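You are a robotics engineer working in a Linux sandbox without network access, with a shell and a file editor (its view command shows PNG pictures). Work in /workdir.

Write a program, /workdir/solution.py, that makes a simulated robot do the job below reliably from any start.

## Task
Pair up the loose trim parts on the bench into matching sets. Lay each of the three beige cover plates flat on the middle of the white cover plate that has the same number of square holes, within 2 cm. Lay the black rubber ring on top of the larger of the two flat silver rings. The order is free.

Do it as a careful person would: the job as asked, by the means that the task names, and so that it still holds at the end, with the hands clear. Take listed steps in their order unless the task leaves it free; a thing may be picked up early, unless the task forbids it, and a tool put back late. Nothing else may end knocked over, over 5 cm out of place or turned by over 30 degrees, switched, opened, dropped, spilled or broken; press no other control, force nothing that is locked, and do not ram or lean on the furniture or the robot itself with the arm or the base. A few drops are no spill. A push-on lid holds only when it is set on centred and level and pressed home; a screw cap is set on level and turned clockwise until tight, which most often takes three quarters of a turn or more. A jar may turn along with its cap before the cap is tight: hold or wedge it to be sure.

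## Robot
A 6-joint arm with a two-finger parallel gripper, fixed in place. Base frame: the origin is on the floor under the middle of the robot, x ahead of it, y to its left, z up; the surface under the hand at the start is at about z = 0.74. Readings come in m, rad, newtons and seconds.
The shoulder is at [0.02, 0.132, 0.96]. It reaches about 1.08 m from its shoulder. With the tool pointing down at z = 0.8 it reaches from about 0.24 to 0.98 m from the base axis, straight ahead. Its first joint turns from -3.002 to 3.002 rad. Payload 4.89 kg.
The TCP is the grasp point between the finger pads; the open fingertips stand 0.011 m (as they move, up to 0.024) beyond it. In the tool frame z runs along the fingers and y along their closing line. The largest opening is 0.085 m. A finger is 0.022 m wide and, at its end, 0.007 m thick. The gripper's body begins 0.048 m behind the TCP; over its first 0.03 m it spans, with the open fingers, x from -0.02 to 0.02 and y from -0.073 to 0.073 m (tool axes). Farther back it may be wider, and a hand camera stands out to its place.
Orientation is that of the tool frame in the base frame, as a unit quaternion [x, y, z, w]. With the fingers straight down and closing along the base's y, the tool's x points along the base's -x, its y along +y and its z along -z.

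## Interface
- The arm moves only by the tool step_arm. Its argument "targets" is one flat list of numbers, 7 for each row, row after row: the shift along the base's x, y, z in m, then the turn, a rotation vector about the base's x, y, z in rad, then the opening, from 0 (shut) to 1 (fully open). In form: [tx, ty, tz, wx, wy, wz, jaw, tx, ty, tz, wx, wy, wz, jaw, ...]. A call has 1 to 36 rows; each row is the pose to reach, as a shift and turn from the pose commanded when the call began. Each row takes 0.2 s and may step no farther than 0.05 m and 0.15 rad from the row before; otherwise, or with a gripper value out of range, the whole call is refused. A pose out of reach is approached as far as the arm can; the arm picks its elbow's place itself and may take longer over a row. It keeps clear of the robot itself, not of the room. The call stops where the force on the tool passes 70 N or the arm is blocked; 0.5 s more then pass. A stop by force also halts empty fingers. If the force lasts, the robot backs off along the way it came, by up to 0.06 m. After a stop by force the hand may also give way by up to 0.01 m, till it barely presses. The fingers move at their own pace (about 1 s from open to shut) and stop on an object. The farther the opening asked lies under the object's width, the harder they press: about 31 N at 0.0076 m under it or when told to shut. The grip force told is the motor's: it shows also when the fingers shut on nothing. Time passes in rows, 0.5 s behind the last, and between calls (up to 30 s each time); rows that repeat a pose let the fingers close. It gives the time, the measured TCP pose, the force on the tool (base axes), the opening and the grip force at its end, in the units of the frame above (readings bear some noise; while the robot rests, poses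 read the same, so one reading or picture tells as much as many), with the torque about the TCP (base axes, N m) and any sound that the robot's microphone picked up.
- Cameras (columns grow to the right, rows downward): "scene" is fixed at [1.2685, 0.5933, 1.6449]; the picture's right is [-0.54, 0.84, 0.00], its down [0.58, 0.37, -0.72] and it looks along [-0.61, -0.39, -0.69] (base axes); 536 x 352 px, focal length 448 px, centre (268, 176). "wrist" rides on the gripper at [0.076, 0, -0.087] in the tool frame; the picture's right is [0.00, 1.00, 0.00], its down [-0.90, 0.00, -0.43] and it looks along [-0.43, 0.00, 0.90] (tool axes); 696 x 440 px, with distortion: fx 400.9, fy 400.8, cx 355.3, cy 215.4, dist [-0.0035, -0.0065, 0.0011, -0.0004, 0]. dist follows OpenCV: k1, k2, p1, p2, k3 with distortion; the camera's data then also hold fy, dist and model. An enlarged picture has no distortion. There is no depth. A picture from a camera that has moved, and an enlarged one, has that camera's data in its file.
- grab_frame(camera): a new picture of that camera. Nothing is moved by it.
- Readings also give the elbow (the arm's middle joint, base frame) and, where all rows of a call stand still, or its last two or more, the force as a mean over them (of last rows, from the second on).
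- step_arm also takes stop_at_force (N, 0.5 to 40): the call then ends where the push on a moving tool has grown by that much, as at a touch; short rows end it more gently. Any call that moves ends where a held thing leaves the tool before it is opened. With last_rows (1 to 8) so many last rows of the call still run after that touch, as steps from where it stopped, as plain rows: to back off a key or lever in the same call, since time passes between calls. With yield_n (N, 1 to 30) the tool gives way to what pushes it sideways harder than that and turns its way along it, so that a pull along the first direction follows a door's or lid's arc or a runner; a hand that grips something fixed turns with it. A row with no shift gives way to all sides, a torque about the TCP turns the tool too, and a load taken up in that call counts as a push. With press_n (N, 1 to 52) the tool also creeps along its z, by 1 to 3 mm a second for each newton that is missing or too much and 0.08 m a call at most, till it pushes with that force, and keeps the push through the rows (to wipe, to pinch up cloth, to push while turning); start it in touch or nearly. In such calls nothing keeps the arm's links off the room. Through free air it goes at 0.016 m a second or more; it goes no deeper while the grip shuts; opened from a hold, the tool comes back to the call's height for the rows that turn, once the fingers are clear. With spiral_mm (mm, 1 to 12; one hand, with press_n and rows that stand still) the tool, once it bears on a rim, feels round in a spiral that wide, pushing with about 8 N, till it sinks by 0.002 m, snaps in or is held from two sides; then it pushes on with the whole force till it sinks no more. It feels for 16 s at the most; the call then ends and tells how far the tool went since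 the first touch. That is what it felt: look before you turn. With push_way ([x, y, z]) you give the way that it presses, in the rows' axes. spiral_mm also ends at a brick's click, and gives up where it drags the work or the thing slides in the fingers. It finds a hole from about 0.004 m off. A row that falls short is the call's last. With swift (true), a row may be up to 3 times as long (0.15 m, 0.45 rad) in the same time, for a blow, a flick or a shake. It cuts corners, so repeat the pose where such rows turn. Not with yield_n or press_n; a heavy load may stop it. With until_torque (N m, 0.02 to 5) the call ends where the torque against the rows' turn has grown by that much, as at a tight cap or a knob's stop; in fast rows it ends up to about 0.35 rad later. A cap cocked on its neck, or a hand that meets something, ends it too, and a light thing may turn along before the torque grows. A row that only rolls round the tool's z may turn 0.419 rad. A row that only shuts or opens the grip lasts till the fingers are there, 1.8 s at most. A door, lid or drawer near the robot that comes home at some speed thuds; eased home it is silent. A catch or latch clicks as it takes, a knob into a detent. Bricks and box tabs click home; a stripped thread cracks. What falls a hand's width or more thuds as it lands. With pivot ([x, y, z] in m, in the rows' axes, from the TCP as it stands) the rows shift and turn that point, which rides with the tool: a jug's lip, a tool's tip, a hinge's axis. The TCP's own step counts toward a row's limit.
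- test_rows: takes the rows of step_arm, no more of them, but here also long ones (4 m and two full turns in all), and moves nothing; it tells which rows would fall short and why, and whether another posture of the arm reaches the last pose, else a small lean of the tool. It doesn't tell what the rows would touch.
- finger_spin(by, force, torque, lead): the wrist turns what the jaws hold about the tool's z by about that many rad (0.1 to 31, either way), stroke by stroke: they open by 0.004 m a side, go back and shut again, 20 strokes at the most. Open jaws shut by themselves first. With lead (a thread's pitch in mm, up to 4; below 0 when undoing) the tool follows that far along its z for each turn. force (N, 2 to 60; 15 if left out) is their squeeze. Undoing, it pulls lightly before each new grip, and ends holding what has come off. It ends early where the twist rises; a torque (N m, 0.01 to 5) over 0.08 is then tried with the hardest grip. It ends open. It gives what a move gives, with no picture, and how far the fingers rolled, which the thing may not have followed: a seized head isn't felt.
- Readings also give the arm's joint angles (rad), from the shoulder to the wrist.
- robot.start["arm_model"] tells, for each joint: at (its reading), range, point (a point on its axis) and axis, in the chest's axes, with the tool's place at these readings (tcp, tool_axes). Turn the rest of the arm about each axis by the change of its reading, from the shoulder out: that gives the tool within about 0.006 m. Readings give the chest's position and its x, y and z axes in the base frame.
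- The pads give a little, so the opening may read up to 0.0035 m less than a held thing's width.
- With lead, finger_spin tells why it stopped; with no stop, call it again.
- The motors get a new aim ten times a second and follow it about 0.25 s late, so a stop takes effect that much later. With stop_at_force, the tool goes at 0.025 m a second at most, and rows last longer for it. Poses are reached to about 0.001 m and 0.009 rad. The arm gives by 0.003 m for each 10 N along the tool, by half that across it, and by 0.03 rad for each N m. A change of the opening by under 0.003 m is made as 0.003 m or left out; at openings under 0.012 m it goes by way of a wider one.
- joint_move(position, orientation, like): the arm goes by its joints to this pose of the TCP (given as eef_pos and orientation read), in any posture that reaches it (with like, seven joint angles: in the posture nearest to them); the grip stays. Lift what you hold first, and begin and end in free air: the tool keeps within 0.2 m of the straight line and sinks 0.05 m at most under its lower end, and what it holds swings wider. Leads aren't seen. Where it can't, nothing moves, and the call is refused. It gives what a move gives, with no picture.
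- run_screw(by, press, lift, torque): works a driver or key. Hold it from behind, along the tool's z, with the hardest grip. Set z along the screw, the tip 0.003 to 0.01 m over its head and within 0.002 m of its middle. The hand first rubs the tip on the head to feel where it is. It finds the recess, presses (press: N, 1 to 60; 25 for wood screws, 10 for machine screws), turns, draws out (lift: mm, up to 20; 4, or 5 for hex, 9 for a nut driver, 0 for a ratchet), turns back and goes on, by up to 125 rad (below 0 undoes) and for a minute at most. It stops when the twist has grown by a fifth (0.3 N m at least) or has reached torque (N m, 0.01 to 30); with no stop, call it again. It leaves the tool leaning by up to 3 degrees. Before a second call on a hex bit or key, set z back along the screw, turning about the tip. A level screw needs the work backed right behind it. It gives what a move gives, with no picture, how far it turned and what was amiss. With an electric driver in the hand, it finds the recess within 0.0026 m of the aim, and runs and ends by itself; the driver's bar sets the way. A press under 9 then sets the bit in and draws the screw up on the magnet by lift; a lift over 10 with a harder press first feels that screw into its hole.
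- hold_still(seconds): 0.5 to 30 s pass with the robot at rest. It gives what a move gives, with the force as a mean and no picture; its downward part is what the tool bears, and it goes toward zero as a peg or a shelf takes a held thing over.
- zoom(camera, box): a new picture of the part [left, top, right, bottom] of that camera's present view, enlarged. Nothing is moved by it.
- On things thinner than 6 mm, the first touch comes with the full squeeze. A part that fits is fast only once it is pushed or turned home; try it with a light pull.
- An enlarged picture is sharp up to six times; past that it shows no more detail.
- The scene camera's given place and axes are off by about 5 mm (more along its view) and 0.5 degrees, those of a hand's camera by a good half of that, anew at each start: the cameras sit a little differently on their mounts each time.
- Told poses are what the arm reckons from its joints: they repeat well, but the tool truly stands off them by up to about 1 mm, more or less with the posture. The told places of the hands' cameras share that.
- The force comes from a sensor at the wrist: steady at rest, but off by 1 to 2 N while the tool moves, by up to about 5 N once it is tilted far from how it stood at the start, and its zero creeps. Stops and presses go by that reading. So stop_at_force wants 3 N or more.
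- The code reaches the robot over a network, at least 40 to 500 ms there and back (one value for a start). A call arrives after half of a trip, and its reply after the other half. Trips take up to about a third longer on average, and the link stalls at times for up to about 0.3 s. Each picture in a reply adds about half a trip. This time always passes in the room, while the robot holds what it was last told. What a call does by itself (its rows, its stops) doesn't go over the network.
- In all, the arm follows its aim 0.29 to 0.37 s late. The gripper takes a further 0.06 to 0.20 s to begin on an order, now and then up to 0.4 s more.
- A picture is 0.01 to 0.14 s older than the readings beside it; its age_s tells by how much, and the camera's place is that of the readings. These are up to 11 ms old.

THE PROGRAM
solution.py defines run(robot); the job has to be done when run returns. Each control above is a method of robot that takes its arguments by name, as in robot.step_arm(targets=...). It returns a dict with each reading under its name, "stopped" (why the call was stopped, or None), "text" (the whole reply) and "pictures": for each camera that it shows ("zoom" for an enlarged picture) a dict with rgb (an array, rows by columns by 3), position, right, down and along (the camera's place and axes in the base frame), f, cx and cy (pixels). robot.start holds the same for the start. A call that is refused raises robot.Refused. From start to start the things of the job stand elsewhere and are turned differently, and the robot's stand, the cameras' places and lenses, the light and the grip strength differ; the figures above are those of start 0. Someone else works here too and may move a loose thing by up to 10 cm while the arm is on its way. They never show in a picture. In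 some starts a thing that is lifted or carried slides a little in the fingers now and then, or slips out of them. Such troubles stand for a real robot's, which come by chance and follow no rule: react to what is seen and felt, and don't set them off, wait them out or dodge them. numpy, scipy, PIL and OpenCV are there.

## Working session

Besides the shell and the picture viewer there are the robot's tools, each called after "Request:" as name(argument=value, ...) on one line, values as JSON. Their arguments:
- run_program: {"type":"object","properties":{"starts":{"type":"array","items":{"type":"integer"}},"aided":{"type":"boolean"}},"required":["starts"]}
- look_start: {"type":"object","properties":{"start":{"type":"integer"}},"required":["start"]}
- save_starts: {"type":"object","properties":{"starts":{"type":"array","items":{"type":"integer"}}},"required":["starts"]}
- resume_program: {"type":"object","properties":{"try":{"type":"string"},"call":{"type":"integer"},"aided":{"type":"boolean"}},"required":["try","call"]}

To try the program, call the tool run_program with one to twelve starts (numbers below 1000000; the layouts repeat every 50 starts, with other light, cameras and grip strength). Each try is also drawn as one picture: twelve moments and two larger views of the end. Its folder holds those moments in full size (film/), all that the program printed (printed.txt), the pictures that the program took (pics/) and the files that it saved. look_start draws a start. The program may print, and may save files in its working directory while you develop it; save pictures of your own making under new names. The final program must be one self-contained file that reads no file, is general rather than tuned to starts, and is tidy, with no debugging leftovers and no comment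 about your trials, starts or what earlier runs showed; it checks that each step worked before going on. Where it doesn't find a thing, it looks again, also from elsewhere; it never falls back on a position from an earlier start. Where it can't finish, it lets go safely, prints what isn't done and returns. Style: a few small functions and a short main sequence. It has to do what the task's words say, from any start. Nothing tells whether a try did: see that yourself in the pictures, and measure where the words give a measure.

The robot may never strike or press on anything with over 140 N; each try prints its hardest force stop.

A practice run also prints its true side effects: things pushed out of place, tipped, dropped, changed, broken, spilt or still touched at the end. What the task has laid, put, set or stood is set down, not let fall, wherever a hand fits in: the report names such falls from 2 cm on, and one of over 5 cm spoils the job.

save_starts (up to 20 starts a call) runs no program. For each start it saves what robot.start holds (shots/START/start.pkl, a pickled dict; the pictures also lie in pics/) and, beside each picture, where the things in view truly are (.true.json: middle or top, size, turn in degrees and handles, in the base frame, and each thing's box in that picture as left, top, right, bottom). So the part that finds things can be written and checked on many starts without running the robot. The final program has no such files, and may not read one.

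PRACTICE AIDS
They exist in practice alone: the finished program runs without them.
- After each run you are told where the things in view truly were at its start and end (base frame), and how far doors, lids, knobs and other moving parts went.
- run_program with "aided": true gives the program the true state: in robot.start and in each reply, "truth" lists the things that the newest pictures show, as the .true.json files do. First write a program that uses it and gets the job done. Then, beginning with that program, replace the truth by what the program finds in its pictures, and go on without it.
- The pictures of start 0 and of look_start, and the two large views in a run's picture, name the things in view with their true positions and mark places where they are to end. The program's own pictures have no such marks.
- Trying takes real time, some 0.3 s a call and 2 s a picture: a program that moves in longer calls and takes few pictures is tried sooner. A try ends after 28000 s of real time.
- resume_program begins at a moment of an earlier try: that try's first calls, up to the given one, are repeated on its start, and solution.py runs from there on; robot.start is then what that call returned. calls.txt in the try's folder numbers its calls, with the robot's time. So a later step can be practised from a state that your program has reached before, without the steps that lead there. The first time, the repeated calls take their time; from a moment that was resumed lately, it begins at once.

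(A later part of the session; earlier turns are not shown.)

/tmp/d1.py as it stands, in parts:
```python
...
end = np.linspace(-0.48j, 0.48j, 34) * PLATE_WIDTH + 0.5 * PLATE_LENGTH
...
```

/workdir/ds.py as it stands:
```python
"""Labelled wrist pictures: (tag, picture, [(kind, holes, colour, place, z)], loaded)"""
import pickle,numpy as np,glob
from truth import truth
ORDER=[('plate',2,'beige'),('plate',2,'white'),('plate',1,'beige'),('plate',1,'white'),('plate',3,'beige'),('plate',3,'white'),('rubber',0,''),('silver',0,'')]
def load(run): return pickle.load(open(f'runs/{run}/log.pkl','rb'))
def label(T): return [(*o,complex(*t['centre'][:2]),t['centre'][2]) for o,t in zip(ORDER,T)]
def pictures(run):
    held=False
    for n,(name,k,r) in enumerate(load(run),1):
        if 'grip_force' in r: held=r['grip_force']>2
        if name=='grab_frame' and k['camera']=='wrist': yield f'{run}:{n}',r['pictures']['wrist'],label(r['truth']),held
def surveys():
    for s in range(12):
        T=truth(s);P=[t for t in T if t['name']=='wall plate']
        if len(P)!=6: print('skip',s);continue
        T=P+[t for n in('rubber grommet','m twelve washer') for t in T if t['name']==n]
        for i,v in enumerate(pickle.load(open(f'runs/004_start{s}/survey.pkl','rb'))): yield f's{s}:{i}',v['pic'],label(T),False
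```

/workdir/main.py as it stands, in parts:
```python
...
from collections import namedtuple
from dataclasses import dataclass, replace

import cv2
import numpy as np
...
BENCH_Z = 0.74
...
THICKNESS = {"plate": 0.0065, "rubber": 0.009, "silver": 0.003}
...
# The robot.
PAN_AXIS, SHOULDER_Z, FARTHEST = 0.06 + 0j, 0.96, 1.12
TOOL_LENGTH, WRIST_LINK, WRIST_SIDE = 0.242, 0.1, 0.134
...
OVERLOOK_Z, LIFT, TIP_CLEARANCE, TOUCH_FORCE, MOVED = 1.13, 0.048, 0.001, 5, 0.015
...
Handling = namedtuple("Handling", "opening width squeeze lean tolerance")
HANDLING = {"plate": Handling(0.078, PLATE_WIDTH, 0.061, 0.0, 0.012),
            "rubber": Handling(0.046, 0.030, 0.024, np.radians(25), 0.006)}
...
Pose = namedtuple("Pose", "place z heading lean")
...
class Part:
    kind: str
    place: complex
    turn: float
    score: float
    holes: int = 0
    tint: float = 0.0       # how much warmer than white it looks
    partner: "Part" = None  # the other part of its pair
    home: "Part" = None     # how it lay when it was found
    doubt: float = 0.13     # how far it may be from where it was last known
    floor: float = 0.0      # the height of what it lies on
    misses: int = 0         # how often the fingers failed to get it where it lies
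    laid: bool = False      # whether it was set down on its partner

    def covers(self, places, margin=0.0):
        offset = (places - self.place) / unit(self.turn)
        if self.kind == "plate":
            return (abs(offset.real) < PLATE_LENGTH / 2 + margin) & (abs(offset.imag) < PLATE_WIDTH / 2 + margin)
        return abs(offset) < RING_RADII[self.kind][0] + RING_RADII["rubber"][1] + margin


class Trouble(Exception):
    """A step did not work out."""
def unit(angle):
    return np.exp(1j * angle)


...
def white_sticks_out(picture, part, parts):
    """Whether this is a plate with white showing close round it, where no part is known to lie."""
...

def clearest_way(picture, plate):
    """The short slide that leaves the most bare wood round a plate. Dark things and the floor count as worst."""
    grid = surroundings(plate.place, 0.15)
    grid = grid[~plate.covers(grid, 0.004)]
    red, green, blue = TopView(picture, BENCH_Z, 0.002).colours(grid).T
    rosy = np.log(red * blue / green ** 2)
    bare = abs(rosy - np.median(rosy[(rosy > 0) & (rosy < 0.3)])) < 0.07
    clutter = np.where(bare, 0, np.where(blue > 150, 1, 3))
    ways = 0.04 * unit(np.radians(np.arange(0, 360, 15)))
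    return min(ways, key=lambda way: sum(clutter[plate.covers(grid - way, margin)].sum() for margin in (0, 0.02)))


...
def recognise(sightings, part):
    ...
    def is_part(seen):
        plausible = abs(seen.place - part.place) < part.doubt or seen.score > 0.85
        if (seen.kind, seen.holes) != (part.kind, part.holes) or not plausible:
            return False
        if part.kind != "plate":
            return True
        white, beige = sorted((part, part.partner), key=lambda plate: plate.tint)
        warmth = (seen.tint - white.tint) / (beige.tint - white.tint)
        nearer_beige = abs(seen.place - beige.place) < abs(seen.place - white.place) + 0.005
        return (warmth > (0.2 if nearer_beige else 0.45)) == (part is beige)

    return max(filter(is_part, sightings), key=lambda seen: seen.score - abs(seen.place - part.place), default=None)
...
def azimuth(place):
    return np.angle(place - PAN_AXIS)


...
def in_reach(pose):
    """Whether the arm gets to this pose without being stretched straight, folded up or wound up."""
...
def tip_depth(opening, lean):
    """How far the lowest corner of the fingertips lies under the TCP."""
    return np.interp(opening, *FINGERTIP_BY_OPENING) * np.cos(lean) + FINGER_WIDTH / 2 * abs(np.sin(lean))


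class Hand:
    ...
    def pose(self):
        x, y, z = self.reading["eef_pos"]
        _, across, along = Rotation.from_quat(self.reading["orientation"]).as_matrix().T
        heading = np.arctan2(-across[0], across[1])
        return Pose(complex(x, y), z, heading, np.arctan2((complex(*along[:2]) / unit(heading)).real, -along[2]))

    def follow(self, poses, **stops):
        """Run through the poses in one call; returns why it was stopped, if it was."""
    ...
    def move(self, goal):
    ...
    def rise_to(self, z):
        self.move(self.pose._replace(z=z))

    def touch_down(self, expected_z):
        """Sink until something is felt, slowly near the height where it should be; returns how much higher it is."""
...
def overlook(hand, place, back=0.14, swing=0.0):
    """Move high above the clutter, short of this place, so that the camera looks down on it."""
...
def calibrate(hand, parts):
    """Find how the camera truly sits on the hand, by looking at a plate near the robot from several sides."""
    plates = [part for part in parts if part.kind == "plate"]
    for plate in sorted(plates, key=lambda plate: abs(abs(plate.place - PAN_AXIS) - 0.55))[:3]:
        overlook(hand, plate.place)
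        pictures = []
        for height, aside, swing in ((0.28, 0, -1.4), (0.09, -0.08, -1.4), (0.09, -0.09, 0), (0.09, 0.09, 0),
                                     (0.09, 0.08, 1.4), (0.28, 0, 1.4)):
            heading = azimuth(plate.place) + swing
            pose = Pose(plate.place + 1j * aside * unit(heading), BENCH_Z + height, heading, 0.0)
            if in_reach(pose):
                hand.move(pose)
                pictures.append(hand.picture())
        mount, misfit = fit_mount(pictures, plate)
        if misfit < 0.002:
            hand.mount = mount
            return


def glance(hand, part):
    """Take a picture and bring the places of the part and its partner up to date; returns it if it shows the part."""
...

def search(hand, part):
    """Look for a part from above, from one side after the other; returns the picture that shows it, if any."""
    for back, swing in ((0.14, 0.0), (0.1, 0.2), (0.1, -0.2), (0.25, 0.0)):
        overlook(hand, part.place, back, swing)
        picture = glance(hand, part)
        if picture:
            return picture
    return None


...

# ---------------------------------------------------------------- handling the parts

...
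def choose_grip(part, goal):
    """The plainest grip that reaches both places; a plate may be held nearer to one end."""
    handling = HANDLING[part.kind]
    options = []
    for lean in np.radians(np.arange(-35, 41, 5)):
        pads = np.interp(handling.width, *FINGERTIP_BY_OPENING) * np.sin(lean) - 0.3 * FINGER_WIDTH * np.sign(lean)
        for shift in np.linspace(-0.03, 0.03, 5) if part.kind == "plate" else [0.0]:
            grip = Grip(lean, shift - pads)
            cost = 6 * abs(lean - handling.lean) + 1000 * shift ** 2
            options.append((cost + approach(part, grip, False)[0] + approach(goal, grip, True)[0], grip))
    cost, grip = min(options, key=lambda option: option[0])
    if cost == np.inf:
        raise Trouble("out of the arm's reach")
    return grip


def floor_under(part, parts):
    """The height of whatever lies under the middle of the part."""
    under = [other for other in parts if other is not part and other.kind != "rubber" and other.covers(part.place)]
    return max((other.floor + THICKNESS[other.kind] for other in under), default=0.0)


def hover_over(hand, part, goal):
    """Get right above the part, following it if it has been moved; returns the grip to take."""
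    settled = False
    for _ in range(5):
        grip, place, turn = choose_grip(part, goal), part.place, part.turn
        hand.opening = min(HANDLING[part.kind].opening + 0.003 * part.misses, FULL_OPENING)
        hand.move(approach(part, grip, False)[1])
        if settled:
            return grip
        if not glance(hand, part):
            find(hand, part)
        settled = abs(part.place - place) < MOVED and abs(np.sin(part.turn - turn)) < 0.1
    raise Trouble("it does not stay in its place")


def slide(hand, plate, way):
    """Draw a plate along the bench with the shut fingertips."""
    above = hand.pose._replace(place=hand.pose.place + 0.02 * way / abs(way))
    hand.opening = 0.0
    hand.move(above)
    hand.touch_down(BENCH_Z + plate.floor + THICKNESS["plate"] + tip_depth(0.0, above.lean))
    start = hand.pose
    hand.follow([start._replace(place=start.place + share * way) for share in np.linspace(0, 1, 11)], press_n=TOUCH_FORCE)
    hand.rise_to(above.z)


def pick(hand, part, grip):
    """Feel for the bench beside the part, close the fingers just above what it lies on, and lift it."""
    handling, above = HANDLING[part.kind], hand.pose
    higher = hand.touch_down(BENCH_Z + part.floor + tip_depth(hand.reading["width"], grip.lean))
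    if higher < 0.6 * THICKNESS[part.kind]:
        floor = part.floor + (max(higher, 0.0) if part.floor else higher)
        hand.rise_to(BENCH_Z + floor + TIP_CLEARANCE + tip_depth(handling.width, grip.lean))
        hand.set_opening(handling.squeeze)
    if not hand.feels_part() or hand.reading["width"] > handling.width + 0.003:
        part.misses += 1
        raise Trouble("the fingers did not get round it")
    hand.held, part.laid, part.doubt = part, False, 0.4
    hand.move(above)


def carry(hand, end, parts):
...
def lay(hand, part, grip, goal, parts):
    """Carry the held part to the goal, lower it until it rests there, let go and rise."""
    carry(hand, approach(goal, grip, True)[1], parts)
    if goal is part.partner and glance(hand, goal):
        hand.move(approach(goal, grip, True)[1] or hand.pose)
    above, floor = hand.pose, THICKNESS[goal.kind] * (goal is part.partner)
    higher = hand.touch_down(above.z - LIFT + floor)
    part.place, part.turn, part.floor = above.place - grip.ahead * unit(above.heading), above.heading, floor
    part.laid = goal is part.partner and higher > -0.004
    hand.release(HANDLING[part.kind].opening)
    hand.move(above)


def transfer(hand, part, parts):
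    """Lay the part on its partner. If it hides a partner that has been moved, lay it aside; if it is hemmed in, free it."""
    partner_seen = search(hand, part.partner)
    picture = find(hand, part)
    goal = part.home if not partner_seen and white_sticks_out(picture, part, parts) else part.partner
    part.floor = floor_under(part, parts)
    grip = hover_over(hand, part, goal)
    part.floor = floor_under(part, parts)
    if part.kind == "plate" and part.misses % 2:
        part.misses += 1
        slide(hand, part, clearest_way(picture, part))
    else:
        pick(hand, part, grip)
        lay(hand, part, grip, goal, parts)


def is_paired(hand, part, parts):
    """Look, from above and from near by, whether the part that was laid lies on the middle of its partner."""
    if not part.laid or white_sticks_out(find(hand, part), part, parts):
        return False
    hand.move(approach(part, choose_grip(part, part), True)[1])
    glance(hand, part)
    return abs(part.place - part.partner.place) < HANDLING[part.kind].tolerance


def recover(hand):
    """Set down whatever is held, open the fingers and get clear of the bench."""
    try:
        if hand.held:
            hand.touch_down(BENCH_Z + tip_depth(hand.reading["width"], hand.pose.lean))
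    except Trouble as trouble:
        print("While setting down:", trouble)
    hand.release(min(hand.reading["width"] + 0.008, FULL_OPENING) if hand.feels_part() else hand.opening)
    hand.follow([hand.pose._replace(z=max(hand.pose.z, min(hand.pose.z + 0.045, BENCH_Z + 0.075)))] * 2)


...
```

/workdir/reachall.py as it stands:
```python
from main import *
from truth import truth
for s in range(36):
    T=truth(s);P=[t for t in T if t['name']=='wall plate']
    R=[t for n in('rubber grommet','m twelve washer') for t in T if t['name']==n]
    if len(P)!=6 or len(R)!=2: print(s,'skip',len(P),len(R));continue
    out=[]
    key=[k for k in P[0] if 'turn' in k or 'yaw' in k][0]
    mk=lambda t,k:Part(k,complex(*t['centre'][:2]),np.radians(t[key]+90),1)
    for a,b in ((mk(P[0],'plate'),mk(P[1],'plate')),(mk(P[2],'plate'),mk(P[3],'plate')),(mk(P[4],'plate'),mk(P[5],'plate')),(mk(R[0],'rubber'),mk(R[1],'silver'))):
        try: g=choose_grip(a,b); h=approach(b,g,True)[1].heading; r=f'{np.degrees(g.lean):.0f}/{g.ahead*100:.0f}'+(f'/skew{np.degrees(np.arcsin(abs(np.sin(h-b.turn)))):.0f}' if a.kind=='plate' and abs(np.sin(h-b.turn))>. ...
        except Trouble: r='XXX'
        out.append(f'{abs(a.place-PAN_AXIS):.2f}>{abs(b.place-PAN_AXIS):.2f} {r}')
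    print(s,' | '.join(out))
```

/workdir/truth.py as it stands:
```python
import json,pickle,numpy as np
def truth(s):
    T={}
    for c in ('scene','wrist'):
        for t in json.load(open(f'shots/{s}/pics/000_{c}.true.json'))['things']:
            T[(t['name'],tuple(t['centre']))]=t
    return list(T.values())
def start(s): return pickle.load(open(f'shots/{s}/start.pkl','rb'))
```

```bash
cd /workdir; cp main.py main_v3.py; python - <<'E'
s=open('main.py').read()
def rep(a,b):
    global s
    assert s.count(a)==1,(s.count(a),a)
    s=s.replace(a,b)
rep("from dataclasses import dataclass, replace\n","from dataclasses import dataclass, replace\nfrom itertools import islice\n")
rep("    laid: bool = False      # whether it was set down on its partner\n","    laid_from: Pose = None  # where the hand hovered when it set the part down on its partner\n")
rep('''def clearest_way(picture, plate):
    """The short slide that leaves the most bare wood round a plate. Dark things and the floor count as worst."""''',
'''def clearest_way(picture, plate, ways):
    """The shift that leaves the most bare wood round a plate. Dark things and the floor count as worst."""''')
rep("    ways = 0.04 * unit(np.radians(np.arange(0, 360, 15)))\n","")
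rep('''        return (warmth > (0.2 if nearer_beige else 0.45)) == (part is beige)
''','''        looks_beige = warmth > (0.2 if nearer_beige else 0.45)
        return looks_beige if part is beige else not looks_beige and not beige.covers(seen.place)
''')
a=s.index("def search(hand, part):"); b=s.index("# ---------------------------------------------------------------- handling the parts")
s=s[:a]+'''def views(hand, part):
    """Look for a part from above, from one side after the other, and yield the pictures that show it."""
    for back, swing in ((0.14, 0.0), (0.1, 0.2), (0.1, -0.2), (0.25, 0.0)):
        overlook(hand, part.place, back, swing)
        picture = glance(hand, part)
        if picture:
            yield picture


def find(hand, part):
    for picture in views(hand, part):
        return picture
    raise Trouble("not to be seen")


def lies_askew(hand, part, parts):
    """Whether a white plate shows from under the part. Glare looks alike, but from one side only."""
    return all(white_sticks_out(picture, part, parts) for picture in islice(views(hand, part), 2))


'''+s[b:]
rep('''    """The plainest grip that reaches both places; a plate may be held nearer to one end."""''','''    """The plainest grip that reaches both places, if any; a plate may be held nearer to one end."""''')
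rep('''    if cost == np.inf:
        raise Trouble("out of the arm's reach")
    return grip
''','''    return grip if cost < np.inf else None
''')
rep('''        grip, place, turn = choose_grip(part, goal), part.place, part.turn
''','''        grip, place, turn = choose_grip(part, goal), part.place, part.turn
        if not grip:
            raise Trouble("no grip reaches it")
''')
a=s.index("def slide(hand, plate, way):"); b=s.index("def pick(hand, part, grip):")
s=s[:a]+'''def slide(hand, plate, way):
    """Draw a plate along the bench with the shut fingertips."""
    place = plate.place + 0.02 * way / abs(way)
    poses = [Pose(place, BENCH_Z + 0.07, azimuth(place), lean) for lean in np.radians([0, 20, -20, 35, -35])]
    above = next((pose for pose in poses if in_reach(pose) and in_reach(pose._replace(place=place + way))), None)
    if not above:
        raise Trouble("out of the arm's reach")
    hand.opening = 0.0
    hand.move(above)
    hand.touch_down(BENCH_Z + plate.floor + THICKNESS["plate"] + tip_depth(0.0, above.lean))
    stroke = [hand.pose._replace(place=hand.pose.place + share * way) for share in np.linspace(0, 1, 11)]
    hand.follow(stroke, press_n=TOUCH_FORCE, push_way=[0, 0, -1])
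    hand.rise_to(above.z)


def free(hand, plate, goal, picture):
    """Slide a plate away from what hems it in, or towards the middle of the arm's reach if no grip reaches it."""
    ways = 0.04 * unit(np.radians(np.arange(0, 360, 15)))
    if not choose_grip(plate, goal):
        strain = abs(abs(plate.place + ways - PAN_AXIS) - np.mean(EASY_REACH))
        ways = ways[np.argsort(strain)[:7]]
    plate.misses += 1
    slide(hand, plate, clearest_way(picture, plate, ways))


'''+s[b:]
s=s.replace("np.mean(EASY_REACH)","EASY_REACH")
rep("PAN_AXIS, SHOULDER_Z, FARTHEST = 0.06 + 0j, 0.96, 1.12","PAN_AXIS, SHOULDER_Z, EASY_REACH, FARTHEST = 0.06 + 0j, 0.96, 0.55, 1.12")
rep("abs(abs(plate.place - PAN_AXIS) - 0.55))[:3]","abs(abs(plate.place - PAN_AXIS) - EASY_REACH))[:3]")
rep("hand.held, part.laid, part.doubt = part, False, 0.4","hand.held, part.laid_from, part.doubt = part, None, 0.4")
rep("    part.laid = goal is part.partner and higher > -0.004\n","    part.laid_from = above if goal is part.partner and higher > -0.004 else None\n")
a=s.index("def transfer(hand, part, parts):"); b=s.index("def recover(hand):")
s=s[:a]+'''def transfer(hand, part, parts):
    """Lay the part on its partner; or back where it came from, if it hides a partner that has been moved."""
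    hides_partner = not any(views(hand, part.partner)) and lies_askew(hand, part, parts)
    goal = part.home if hides_partner else part.partner
    picture = find(hand, part)
    part.floor = floor_under(part, parts)
    if part.kind == "plate" and (part.misses % 2 or not choose_grip(part, goal)):
        free(hand, part, goal, picture)
    else:
        grip = hover_over(hand, part, goal)
        part.floor = floor_under(part, parts)
        pick(hand, part, grip)
        lay(hand, part, grip, goal, parts)


def is_paired(hand, part, parts):
    """Look, from above and from near by, whether the part that was laid lies on the middle of its partner."""
    if not part.laid_from or lies_askew(hand, part, parts):
        return False
    hand.move(part.laid_from)
    glance(hand, part)
    return abs(part.place - part.partner.place) < HANDLING[part.kind].tolerance


'''+s[b:]
open('main.py','w').write(s)
t=open('shim.py').read().replace('p.laid','p.laid_from')
open('shim.py','w').write(t)
E
cat main.py shim.py > solution.py; python -c "import solution"; sed -i "s/except Trouble: r='XXX'/except Exception: r='XXX'/" reachall.py
```

```text
(no output)
```

Request:
run_program(starts=[76,78,26,5], aided=true)

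```text
start 76: the program ran to its end; ended at 301 s after 147 calls; force stops 0; side effects: none; picture: runs/011_start76/film.png
truly, at the start (base frame, m): wall plate middle [0.744, -0.484, 0.743], turned 0.0 degrees; wall plate middle [0.792, -0.008, 0.743], turned 127.0 degrees; wall plate middle [0.998, -0.033, 0.743], turned 10.0 degrees; wall plate middle [0.799, 0.488, 0.743], turned 93.0 degrees; wall plate middle [0.86, 0.316, 0.743], turned -10.0 degrees; wall plate middle [0.802, -0.258, 0.743], turned 132.0 degrees; rubber grommet middle [0.921, -0.233, 0.745], turned 111.0 degrees; m twelve washer middle [0.964, 0.293, 0.741], turned 6.0 degrees
truly, at the end (base frame, m): wall plate middle [0.791, -0.008, 0.75], turned 127.0 degrees; wall plate middle [0.792, -0.008, 0.743], turned 127.0 degrees; wall plate middle [0.799, 0.489, 0.75], turned 93.0 degrees; wall plate middle [0.799, 0.488, 0.743], turned 93.0 degrees; wall plate middle [0.802, -0.258, 0.75], turned -48.0 degrees; wall plate middle [0.802, -0.258, 0.743], turned 132.0 degrees; rubber grommet middle [0.962, 0.293, 0.748], turned 144.0 degrees; m twelve washer middle [0.964, 0.293, 0.741], turned 6.0 degrees
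truly, parts that move: insert press handle slides from 0 (shut) to 62 (open) mm: -0 at the start, -0 to -0 on the way, -0 at the end; insert press power switch turns from -24 (shut) to 24 (open) degrees: -24 at the start, -24 to -24 on the way, -24 at the end; cable tester test button slides from 0 (shut) to 3 (open) mm: -0 at the start, -0 to -0 on the way, -0 at the end

start 78: the program ran to its end; ended at 440 s after 217 calls; force stops 0; side effects: none; picture: runs/011_start78/film.png
truly, at the start (base frame, m): wall plate middle [0.64, -0.374, 0.743], turned 0.0 degrees; wall plate middle [0.816, 0.135, 0.743], turned 171.0 degrees; wall plate middle [0.713, 0.094, 0.743], turned 10.0 degrees; wall plate middle [0.798, 0.627, 0.743], turned -176.0 degrees; wall plate middle [0.681, 0.463, 0.743], turned -10.0 degrees; wall plate middle [0.682, -0.206, 0.743], turned 96.0 degrees; rubber grommet middle [0.904, -0.178, 0.745], turned -78.0 degrees; m twelve washer middle [0.759, 0.383, 0.741], turned -62.0 degrees
truly, at the end (base frame, m): wall plate middle [0.816, 0.134, 0.75], turned 171.0 degrees; wall plate middle [0.816, 0.135, 0.743], turned 171.0 degrees; wall plate middle [0.797, 0.628, 0.75], turned -176.0 degrees; wall plate middle [0.798, 0.627, 0.743], turned -176.0 degrees; wall plate middle [0.681, -0.205, 0.75], turned -84.0 degrees; wall plate middle [0.682, -0.206, 0.743], turned 96.0 degrees; rubber grommet middle [0.758, 0.382, 0.748], turned -39.0 degrees; m twelve washer middle [0.759, 0.383, 0.741], turned -62.0 degrees
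truly, parts that move: insert press handle slides from 0 (shut) to 62 (open) mm: -0 at the start, -0 to -0 on the way, -0 at the end; insert press power switch turns from -24 (shut) to 24 (open) degrees: -24 at the start, -24 to -24 on the way, -24 at the end; white lead second plug latch tab turns from 0 (shut) to 7 (open) degrees: -0 at the start, -0 to -0 on the way, -0 at the end; cable tester test button slides from 0 (shut) to 3 (open) mm: -0 at the start, -0 to -0 on the way, -0 at the end; cable tester power switch turns from -24 (shut) to 24 (open) degrees: -24 at the start, -24 to -24 on the way, -24 at the end; white lead first plug latch tab turns from 0 (shut) to 7 (open) degrees: -0 at the start, -0 to -0 on the way, -0 at the end; green lead second plug latch tab turns from 0 (shut) to 7 (open) degrees: -0 at the start, -0 to -0 on the way, -0 at the end; green lead first plug latch tab turns from 0 (shut) to 7 (open) degrees: -0 at the start, -0 to -0 on the way, -0 at the end

start 26: the program ran to its end; ended at 360 s after 174 calls; force stops 0; side effects: none; picture: runs/011_start26/film.png
truly, at the start (base frame, m): wall plate middle [0.744, -0.484, 0.743], turned 0.0 degrees; wall plate middle [0.792, -0.008, 0.743], turned 127.0 degrees; wall plate middle [0.998, -0.033, 0.743], turned 10.0 degrees; wall plate middle [0.799, 0.488, 0.743], turned 93.0 degrees; wall plate middle [0.86, 0.316, 0.743], turned -10.0 degrees; wall plate middle [0.802, -0.258, 0.743], turned 132.0 degrees; rubber grommet middle [0.921, -0.233, 0.745], turned 111.0 degrees; m twelve washer middle [0.964, 0.293, 0.741], turned 6.0 degrees
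truly, at the end (base frame, m): wall plate middle [0.79, -0.007, 0.75], turned 126.0 degrees; wall plate middle [0.792, -0.008, 0.743], turned 127.0 degrees; wall plate middle [0.798, 0.488, 0.75], turned 93.0 degrees; wall plate middle [0.799, 0.488, 0.743], turned 93.0 degrees; wall plate middle [0.8, -0.258, 0.75], turned -49.0 degrees; wall plate middle [0.802, -0.258, 0.743], turned 132.0 degrees; rubber grommet middle [0.963, 0.294, 0.748], turned 144.0 degrees; m twelve washer middle [0.964, 0.293, 0.741], turned 6.0 degrees
truly, parts that move: insert press handle slides from 0 (shut) to 62 (open) mm: -0 at the start, -0 to -0 on the way, -0 at the end; insert press power switch turns from -24 (shut) to 24 (open) degrees: -24 at the start, -24 to -24 on the way, -24 at the end; cable tester power switch turns from -24 (shut) to 24 (open) degrees: -24 at the start, -24 to -24 on the way, -24 at the end; cable tester test button slides from 0 (shut) to 3 (open) mm: -0 at the start, -0 to -0 on the way, -0 at the end

start 5: the program ran to its end; ended at 527 s after 271 calls; force stops 0; side effects: none; picture: runs/011_start5/film.png
truly, at the start (base frame, m): wall plate middle [0.839, -0.504, 0.743], turned 0.0 degrees; wall plate middle [0.67, 0.007, 0.743], turned -169.0 degrees; wall plate middle [0.743, -0.13, 0.743], turned 10.0 degrees; wall plate middle [0.699, 0.423, 0.743], turned 58.0 degrees; wall plate middle [0.815, 0.06, 0.743], turned -10.0 degrees; wall plate middle [0.696, -0.328, 0.743], turned -55.0 degrees; rubber grommet middle [0.923, 0.029, 0.744], turned -175.0 degrees; m twelve washer middle [0.668, 0.164, 0.741], turned 68.0 degrees
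truly, at the end (base frame, m): wall plate middle [0.669, 0.007, 0.75], turned 11.0 degrees; wall plate middle [0.67, 0.007, 0.743], turned -169.0 degrees; wall plate middle [0.698, 0.424, 0.75], turned 59.0 degrees; wall plate middle [0.699, 0.423, 0.743], turned 58.0 degrees; wall plate middle [0.697, -0.327, 0.75], turned -55.0 degrees; wall plate middle [0.697, -0.328, 0.743], turned -55.0 degrees; rubber grommet middle [0.666, 0.164, 0.748], turned -165.0 degrees; m twelve washer middle [0.668, 0.164, 0.741], turned 68.0 degrees
truly, parts that move: insert press handle slides from 0 (shut) to 62 (open) mm: -0 at the start, -0 to -0 on the way, -0 at the end; cable tester test button slides from 0 (shut) to 3 (open) mm: -0 at the start, -0 to -0 on the way, -0 at the end; insert press power switch turns from -24 (shut) to 24 (open) degrees: -24 at the start, -24 to -24 on the way, -24 at the end
```

```bash
cd /workdir; python rep.py 011 | cut -c1-230 | sed 's/np.float64//g' | grep -v 'moved 3[45]'
```

```text
== 011_start5 calls 271 t=526 ['6 [ 0.9 -2.   1.8] [-0.33  0.15 -0.33] 0.29'] parts 8
     1 x The beige 1-hole plate: it slipped out of the fingers.
     3 x The beige 2-hole plate: the fingers did not get round it.
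     1 x slide 2 135
     2 x The beige 2-hole plate: it slipped out of the fingers.
     1 x slide 2 60
     1 x slide 2 30
     1 x The rubber ring: it slipped out of the fingers.
     end mm [1.4, 1.0, 1.0, 2.0] z [0.75, 0.75, 0.75, 0.748] tilt [0, 0, 0, 0] glance err med 1.1 worst [(3.6, 230), (3.6, 232)] missed [89, 222, 224, 226, 228]
== 011_start26 calls 174 t=360 ['6 [-0.5 -0.2 -1.1] [0.21 0.1  0.14] 0.42'] parts 8
     1 x slide 1 -150
     1 x The rubber ring: it slipped out of the fingers.
     end mm [1.0, 2.2, 2.0, 1.4] z [0.75, 0.75, 0.75, 0.748] tilt [0, 0, 0, 0] glance err med 1.7 worst [(3.2, 109), (5.5, 116)] missed [57, 107, 152, 164]
     moved 67 step_arm ('plate', 2, 'beige') (0.744-0.484j) (0.78-0.472j) hand [ 0.63 -0.4   1.13] [ 0.74 -0.48  0.8 ]
     moved 68 grab_frame ('plate', 2, 'beige') (0.78-0.472j) (0.8-0.465j) hand [ 0.74 -0.48  0.8 ] [ 0.74 -0.48  0.8 ]
     moved 69 step_arm ('plate', 2, 'beige') (0.8-0.465j) (0.832-0.455j) hand [ 0.74 -0.48  0.8 ] [ 0.8  -0.46  0.8 ]
== 011_start76 calls 147 t=301 ['6 [-1.   0.3  0.6] [ 0.09  0.06 -0.02] 0.31'] parts 8
     1 x slide 1 180
     end mm [1.0, 1.0, 0.0, 2.0] z [0.75, 0.75, 0.75, 0.748] tilt [0, 0, 0, 0] glance err med 1.2 worst [(2.8, 146), (4.0, 108)] missed []
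== 011_start78 calls 217 t=440 ['6 [-2.7  3.5 -5.2] [-0.03  0.34 -0.02] 0.34'] parts 8
     2 x sticks out 1
     2 x The beige 3-hole plate: it slipped out of the fingers.
     1 x The beige 3-hole plate: the fingers did not get round it.
     end mm [1.4, 1.0, 1.4, 1.4] z [0.75, 0.75, 0.75, 0.748] tilt [0, 0, 0, 0] glance err med 0.95 worst [(3.1, 194), (4.3, 175)] missed []
     moved 132 step_arm ('plate', 3, 'beige') (0.681+0.063j) (0.7+0.131j) hand [0.68 0.06 0.81] [0.68 0.06 0.76]
     moved 146 step_arm ('plate', 3, 'beige') (0.7+0.132j) (0.704+0.127j) hand [0.7  0.13 0.76] [0.7  0.13 0.8 ]
```

```bash
cd /workdir; grep -n -B3 -A1 'slide\|did not get' runs/011_start5/trace.txt | cut -c1-130 | sed 's/np.float64//g' | head -60
```

```text
71-  [72] t=139.9 [ 0.8381 -0.5086  0.8069] w=0.0779 g=0.0 F=[0.5, -0.3, 0.3] 
72-  grip lean 10 ahead 0.004 floor 0.0
73-  [73] t=143.1 [ 0.8389 -0.5094  0.7622] w=0.0779 g=0.1 F=[0.3, -0.2, 0.7] stopped in row 13: the force on the tool changed by 
74:The beige 2-hole plate: the fingers did not get round it.
75-  [74] t=144.5 [ 0.8389 -0.5093  0.7624] w=0.0779 g=0.0 F=[0.6, -0.2, 0.4] 
--
79-  [78] glance plate2 True (0.6693+0.0081j) 101.2 partner (0.8387-0.5049j)
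80-  [79] t=157.4 [ 0.7141 -0.4245  1.1299] w=0.0848 g=0.1 F=[0.1, 0.0, -0.4] 
81-  [80] glance plate2b True (0.8392-0.5029j) 90.0 partner (0.6693+0.0081j)
82:slide 2 135
83-  [81] t=161.5 [ 0.8251 -0.4886  0.8103] w=0.0 g=31.6 F=[0.0, -0.3, -0.1] 
--
130-  [124] t=245.7 [ 0.7651 -0.3276  0.8061] w=0.0779 g=0.0 F=[0.1, -0.3, -0.1] 
131-  grip lean 0 ahead 0.000 floor 0.0
132-  [125] t=248.8 [ 0.7659 -0.3278  0.7605] w=0.0779 g=0.0 F=[-0.2, -0.2, 0.9] stopped in row 13: the force on the tool changed 
133:The beige 2-hole plate: the fingers did not get round it.
134-  [126] t=250.2 [ 0.7659 -0.3278  0.7606] w=0.0779 g=0.6 F=[-0.7, 0.3, 0.6] 
--
138-  [130] glance plate2 True (0.6697+0.0082j) 101.1 partner (0.7724-0.3286j)
139-  [131] t=261.1 [ 0.6452 -0.2706  1.1304] w=0.0848 g=0.2 F=[-0.1, -0.2, -0.6] 
140-  [132] glance plate2b True (0.7698-0.3258j) 96.6 partner (0.6696+0.0066j)
141:slide 2 60
142-  [133] t=265.2 [ 0.7798 -0.3073  0.8094] w=0.0 g=31.2 F=[0.1, -0.4, 0.0] 
--
153-  [144] t=287.7 [ 0.7876 -0.2923  0.8054] w=0.0785 g=0.1 F=[-0.1, -0.1, -0.5] 
154-  grip lean 0 ahead 0.000 floor 0.0
155-  [145] t=291.0 [ 0.7877 -0.2924  0.76  ] w=0.0785 g=0.7 F=[0.3, -0.7, 0.9] stopped in row 13: the force on the tool changed b
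156:The beige 2-hole plate: the fingers did not get round it.
157-  [146] t=292.3 [ 0.7876 -0.2924  0.7604] w=0.0785 g=0.1 F=[0.0, 0.5, 0.9] 
--
161-  [150] glance plate2 True (0.6695+0.0079j) 101.1 partner (0.7932-0.2927j)
162-  [151] t=303.1 [ 0.6633 -0.2413  1.1301] w=0.0851 g=0.0 F=[-0.1, -0.1, -0.5] 
163-  [152] glance plate2b True (0.7907-0.2906j) 94.7 partner (0.6697+0.007j)
164:slide 2 30
165-  [153] t=307.6 [ 0.8078 -0.2806  0.8099] w=0.0 g=31.7 F=[-0.7, -0.1, 0.0] 
```

```bash
cd /workdir; python - <<'E'
s=open('main.py').read()
def rep(a,b):
    global s
    assert s.count(a)==1,(s.count(a),a)
    s=s.replace(a,b)
a=s.index("def is_paired(hand, part, parts):"); b=s.index("def recover(hand):")
s=s[:a]+'''def is_centred(part):
    return abs(part.place - part.partner.place) < HANDLING[part.kind].tolerance


def is_paired(hand, part, parts):
    """Look from above, and in doubt from near by, whether the part was laid on the middle of its partner."""
    if not part.laid_from or lies_askew(hand, part, parts):
        return False
    if not is_centred(part):
        hand.move(part.laid_from)
        glance(hand, part)
    return is_centred(part)


'''+s[b:]
rep("0.061, 0.0, 0.012)","0.061, 0.0, 0.010)")
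open('main.py','w').write(s)
E
cat main.py shim.py > solution.py; awk 'length>120{print FILENAME": "FNR": "length}' main.py
```

```text
main.py: 20: 121
main.py: 177: 123
```

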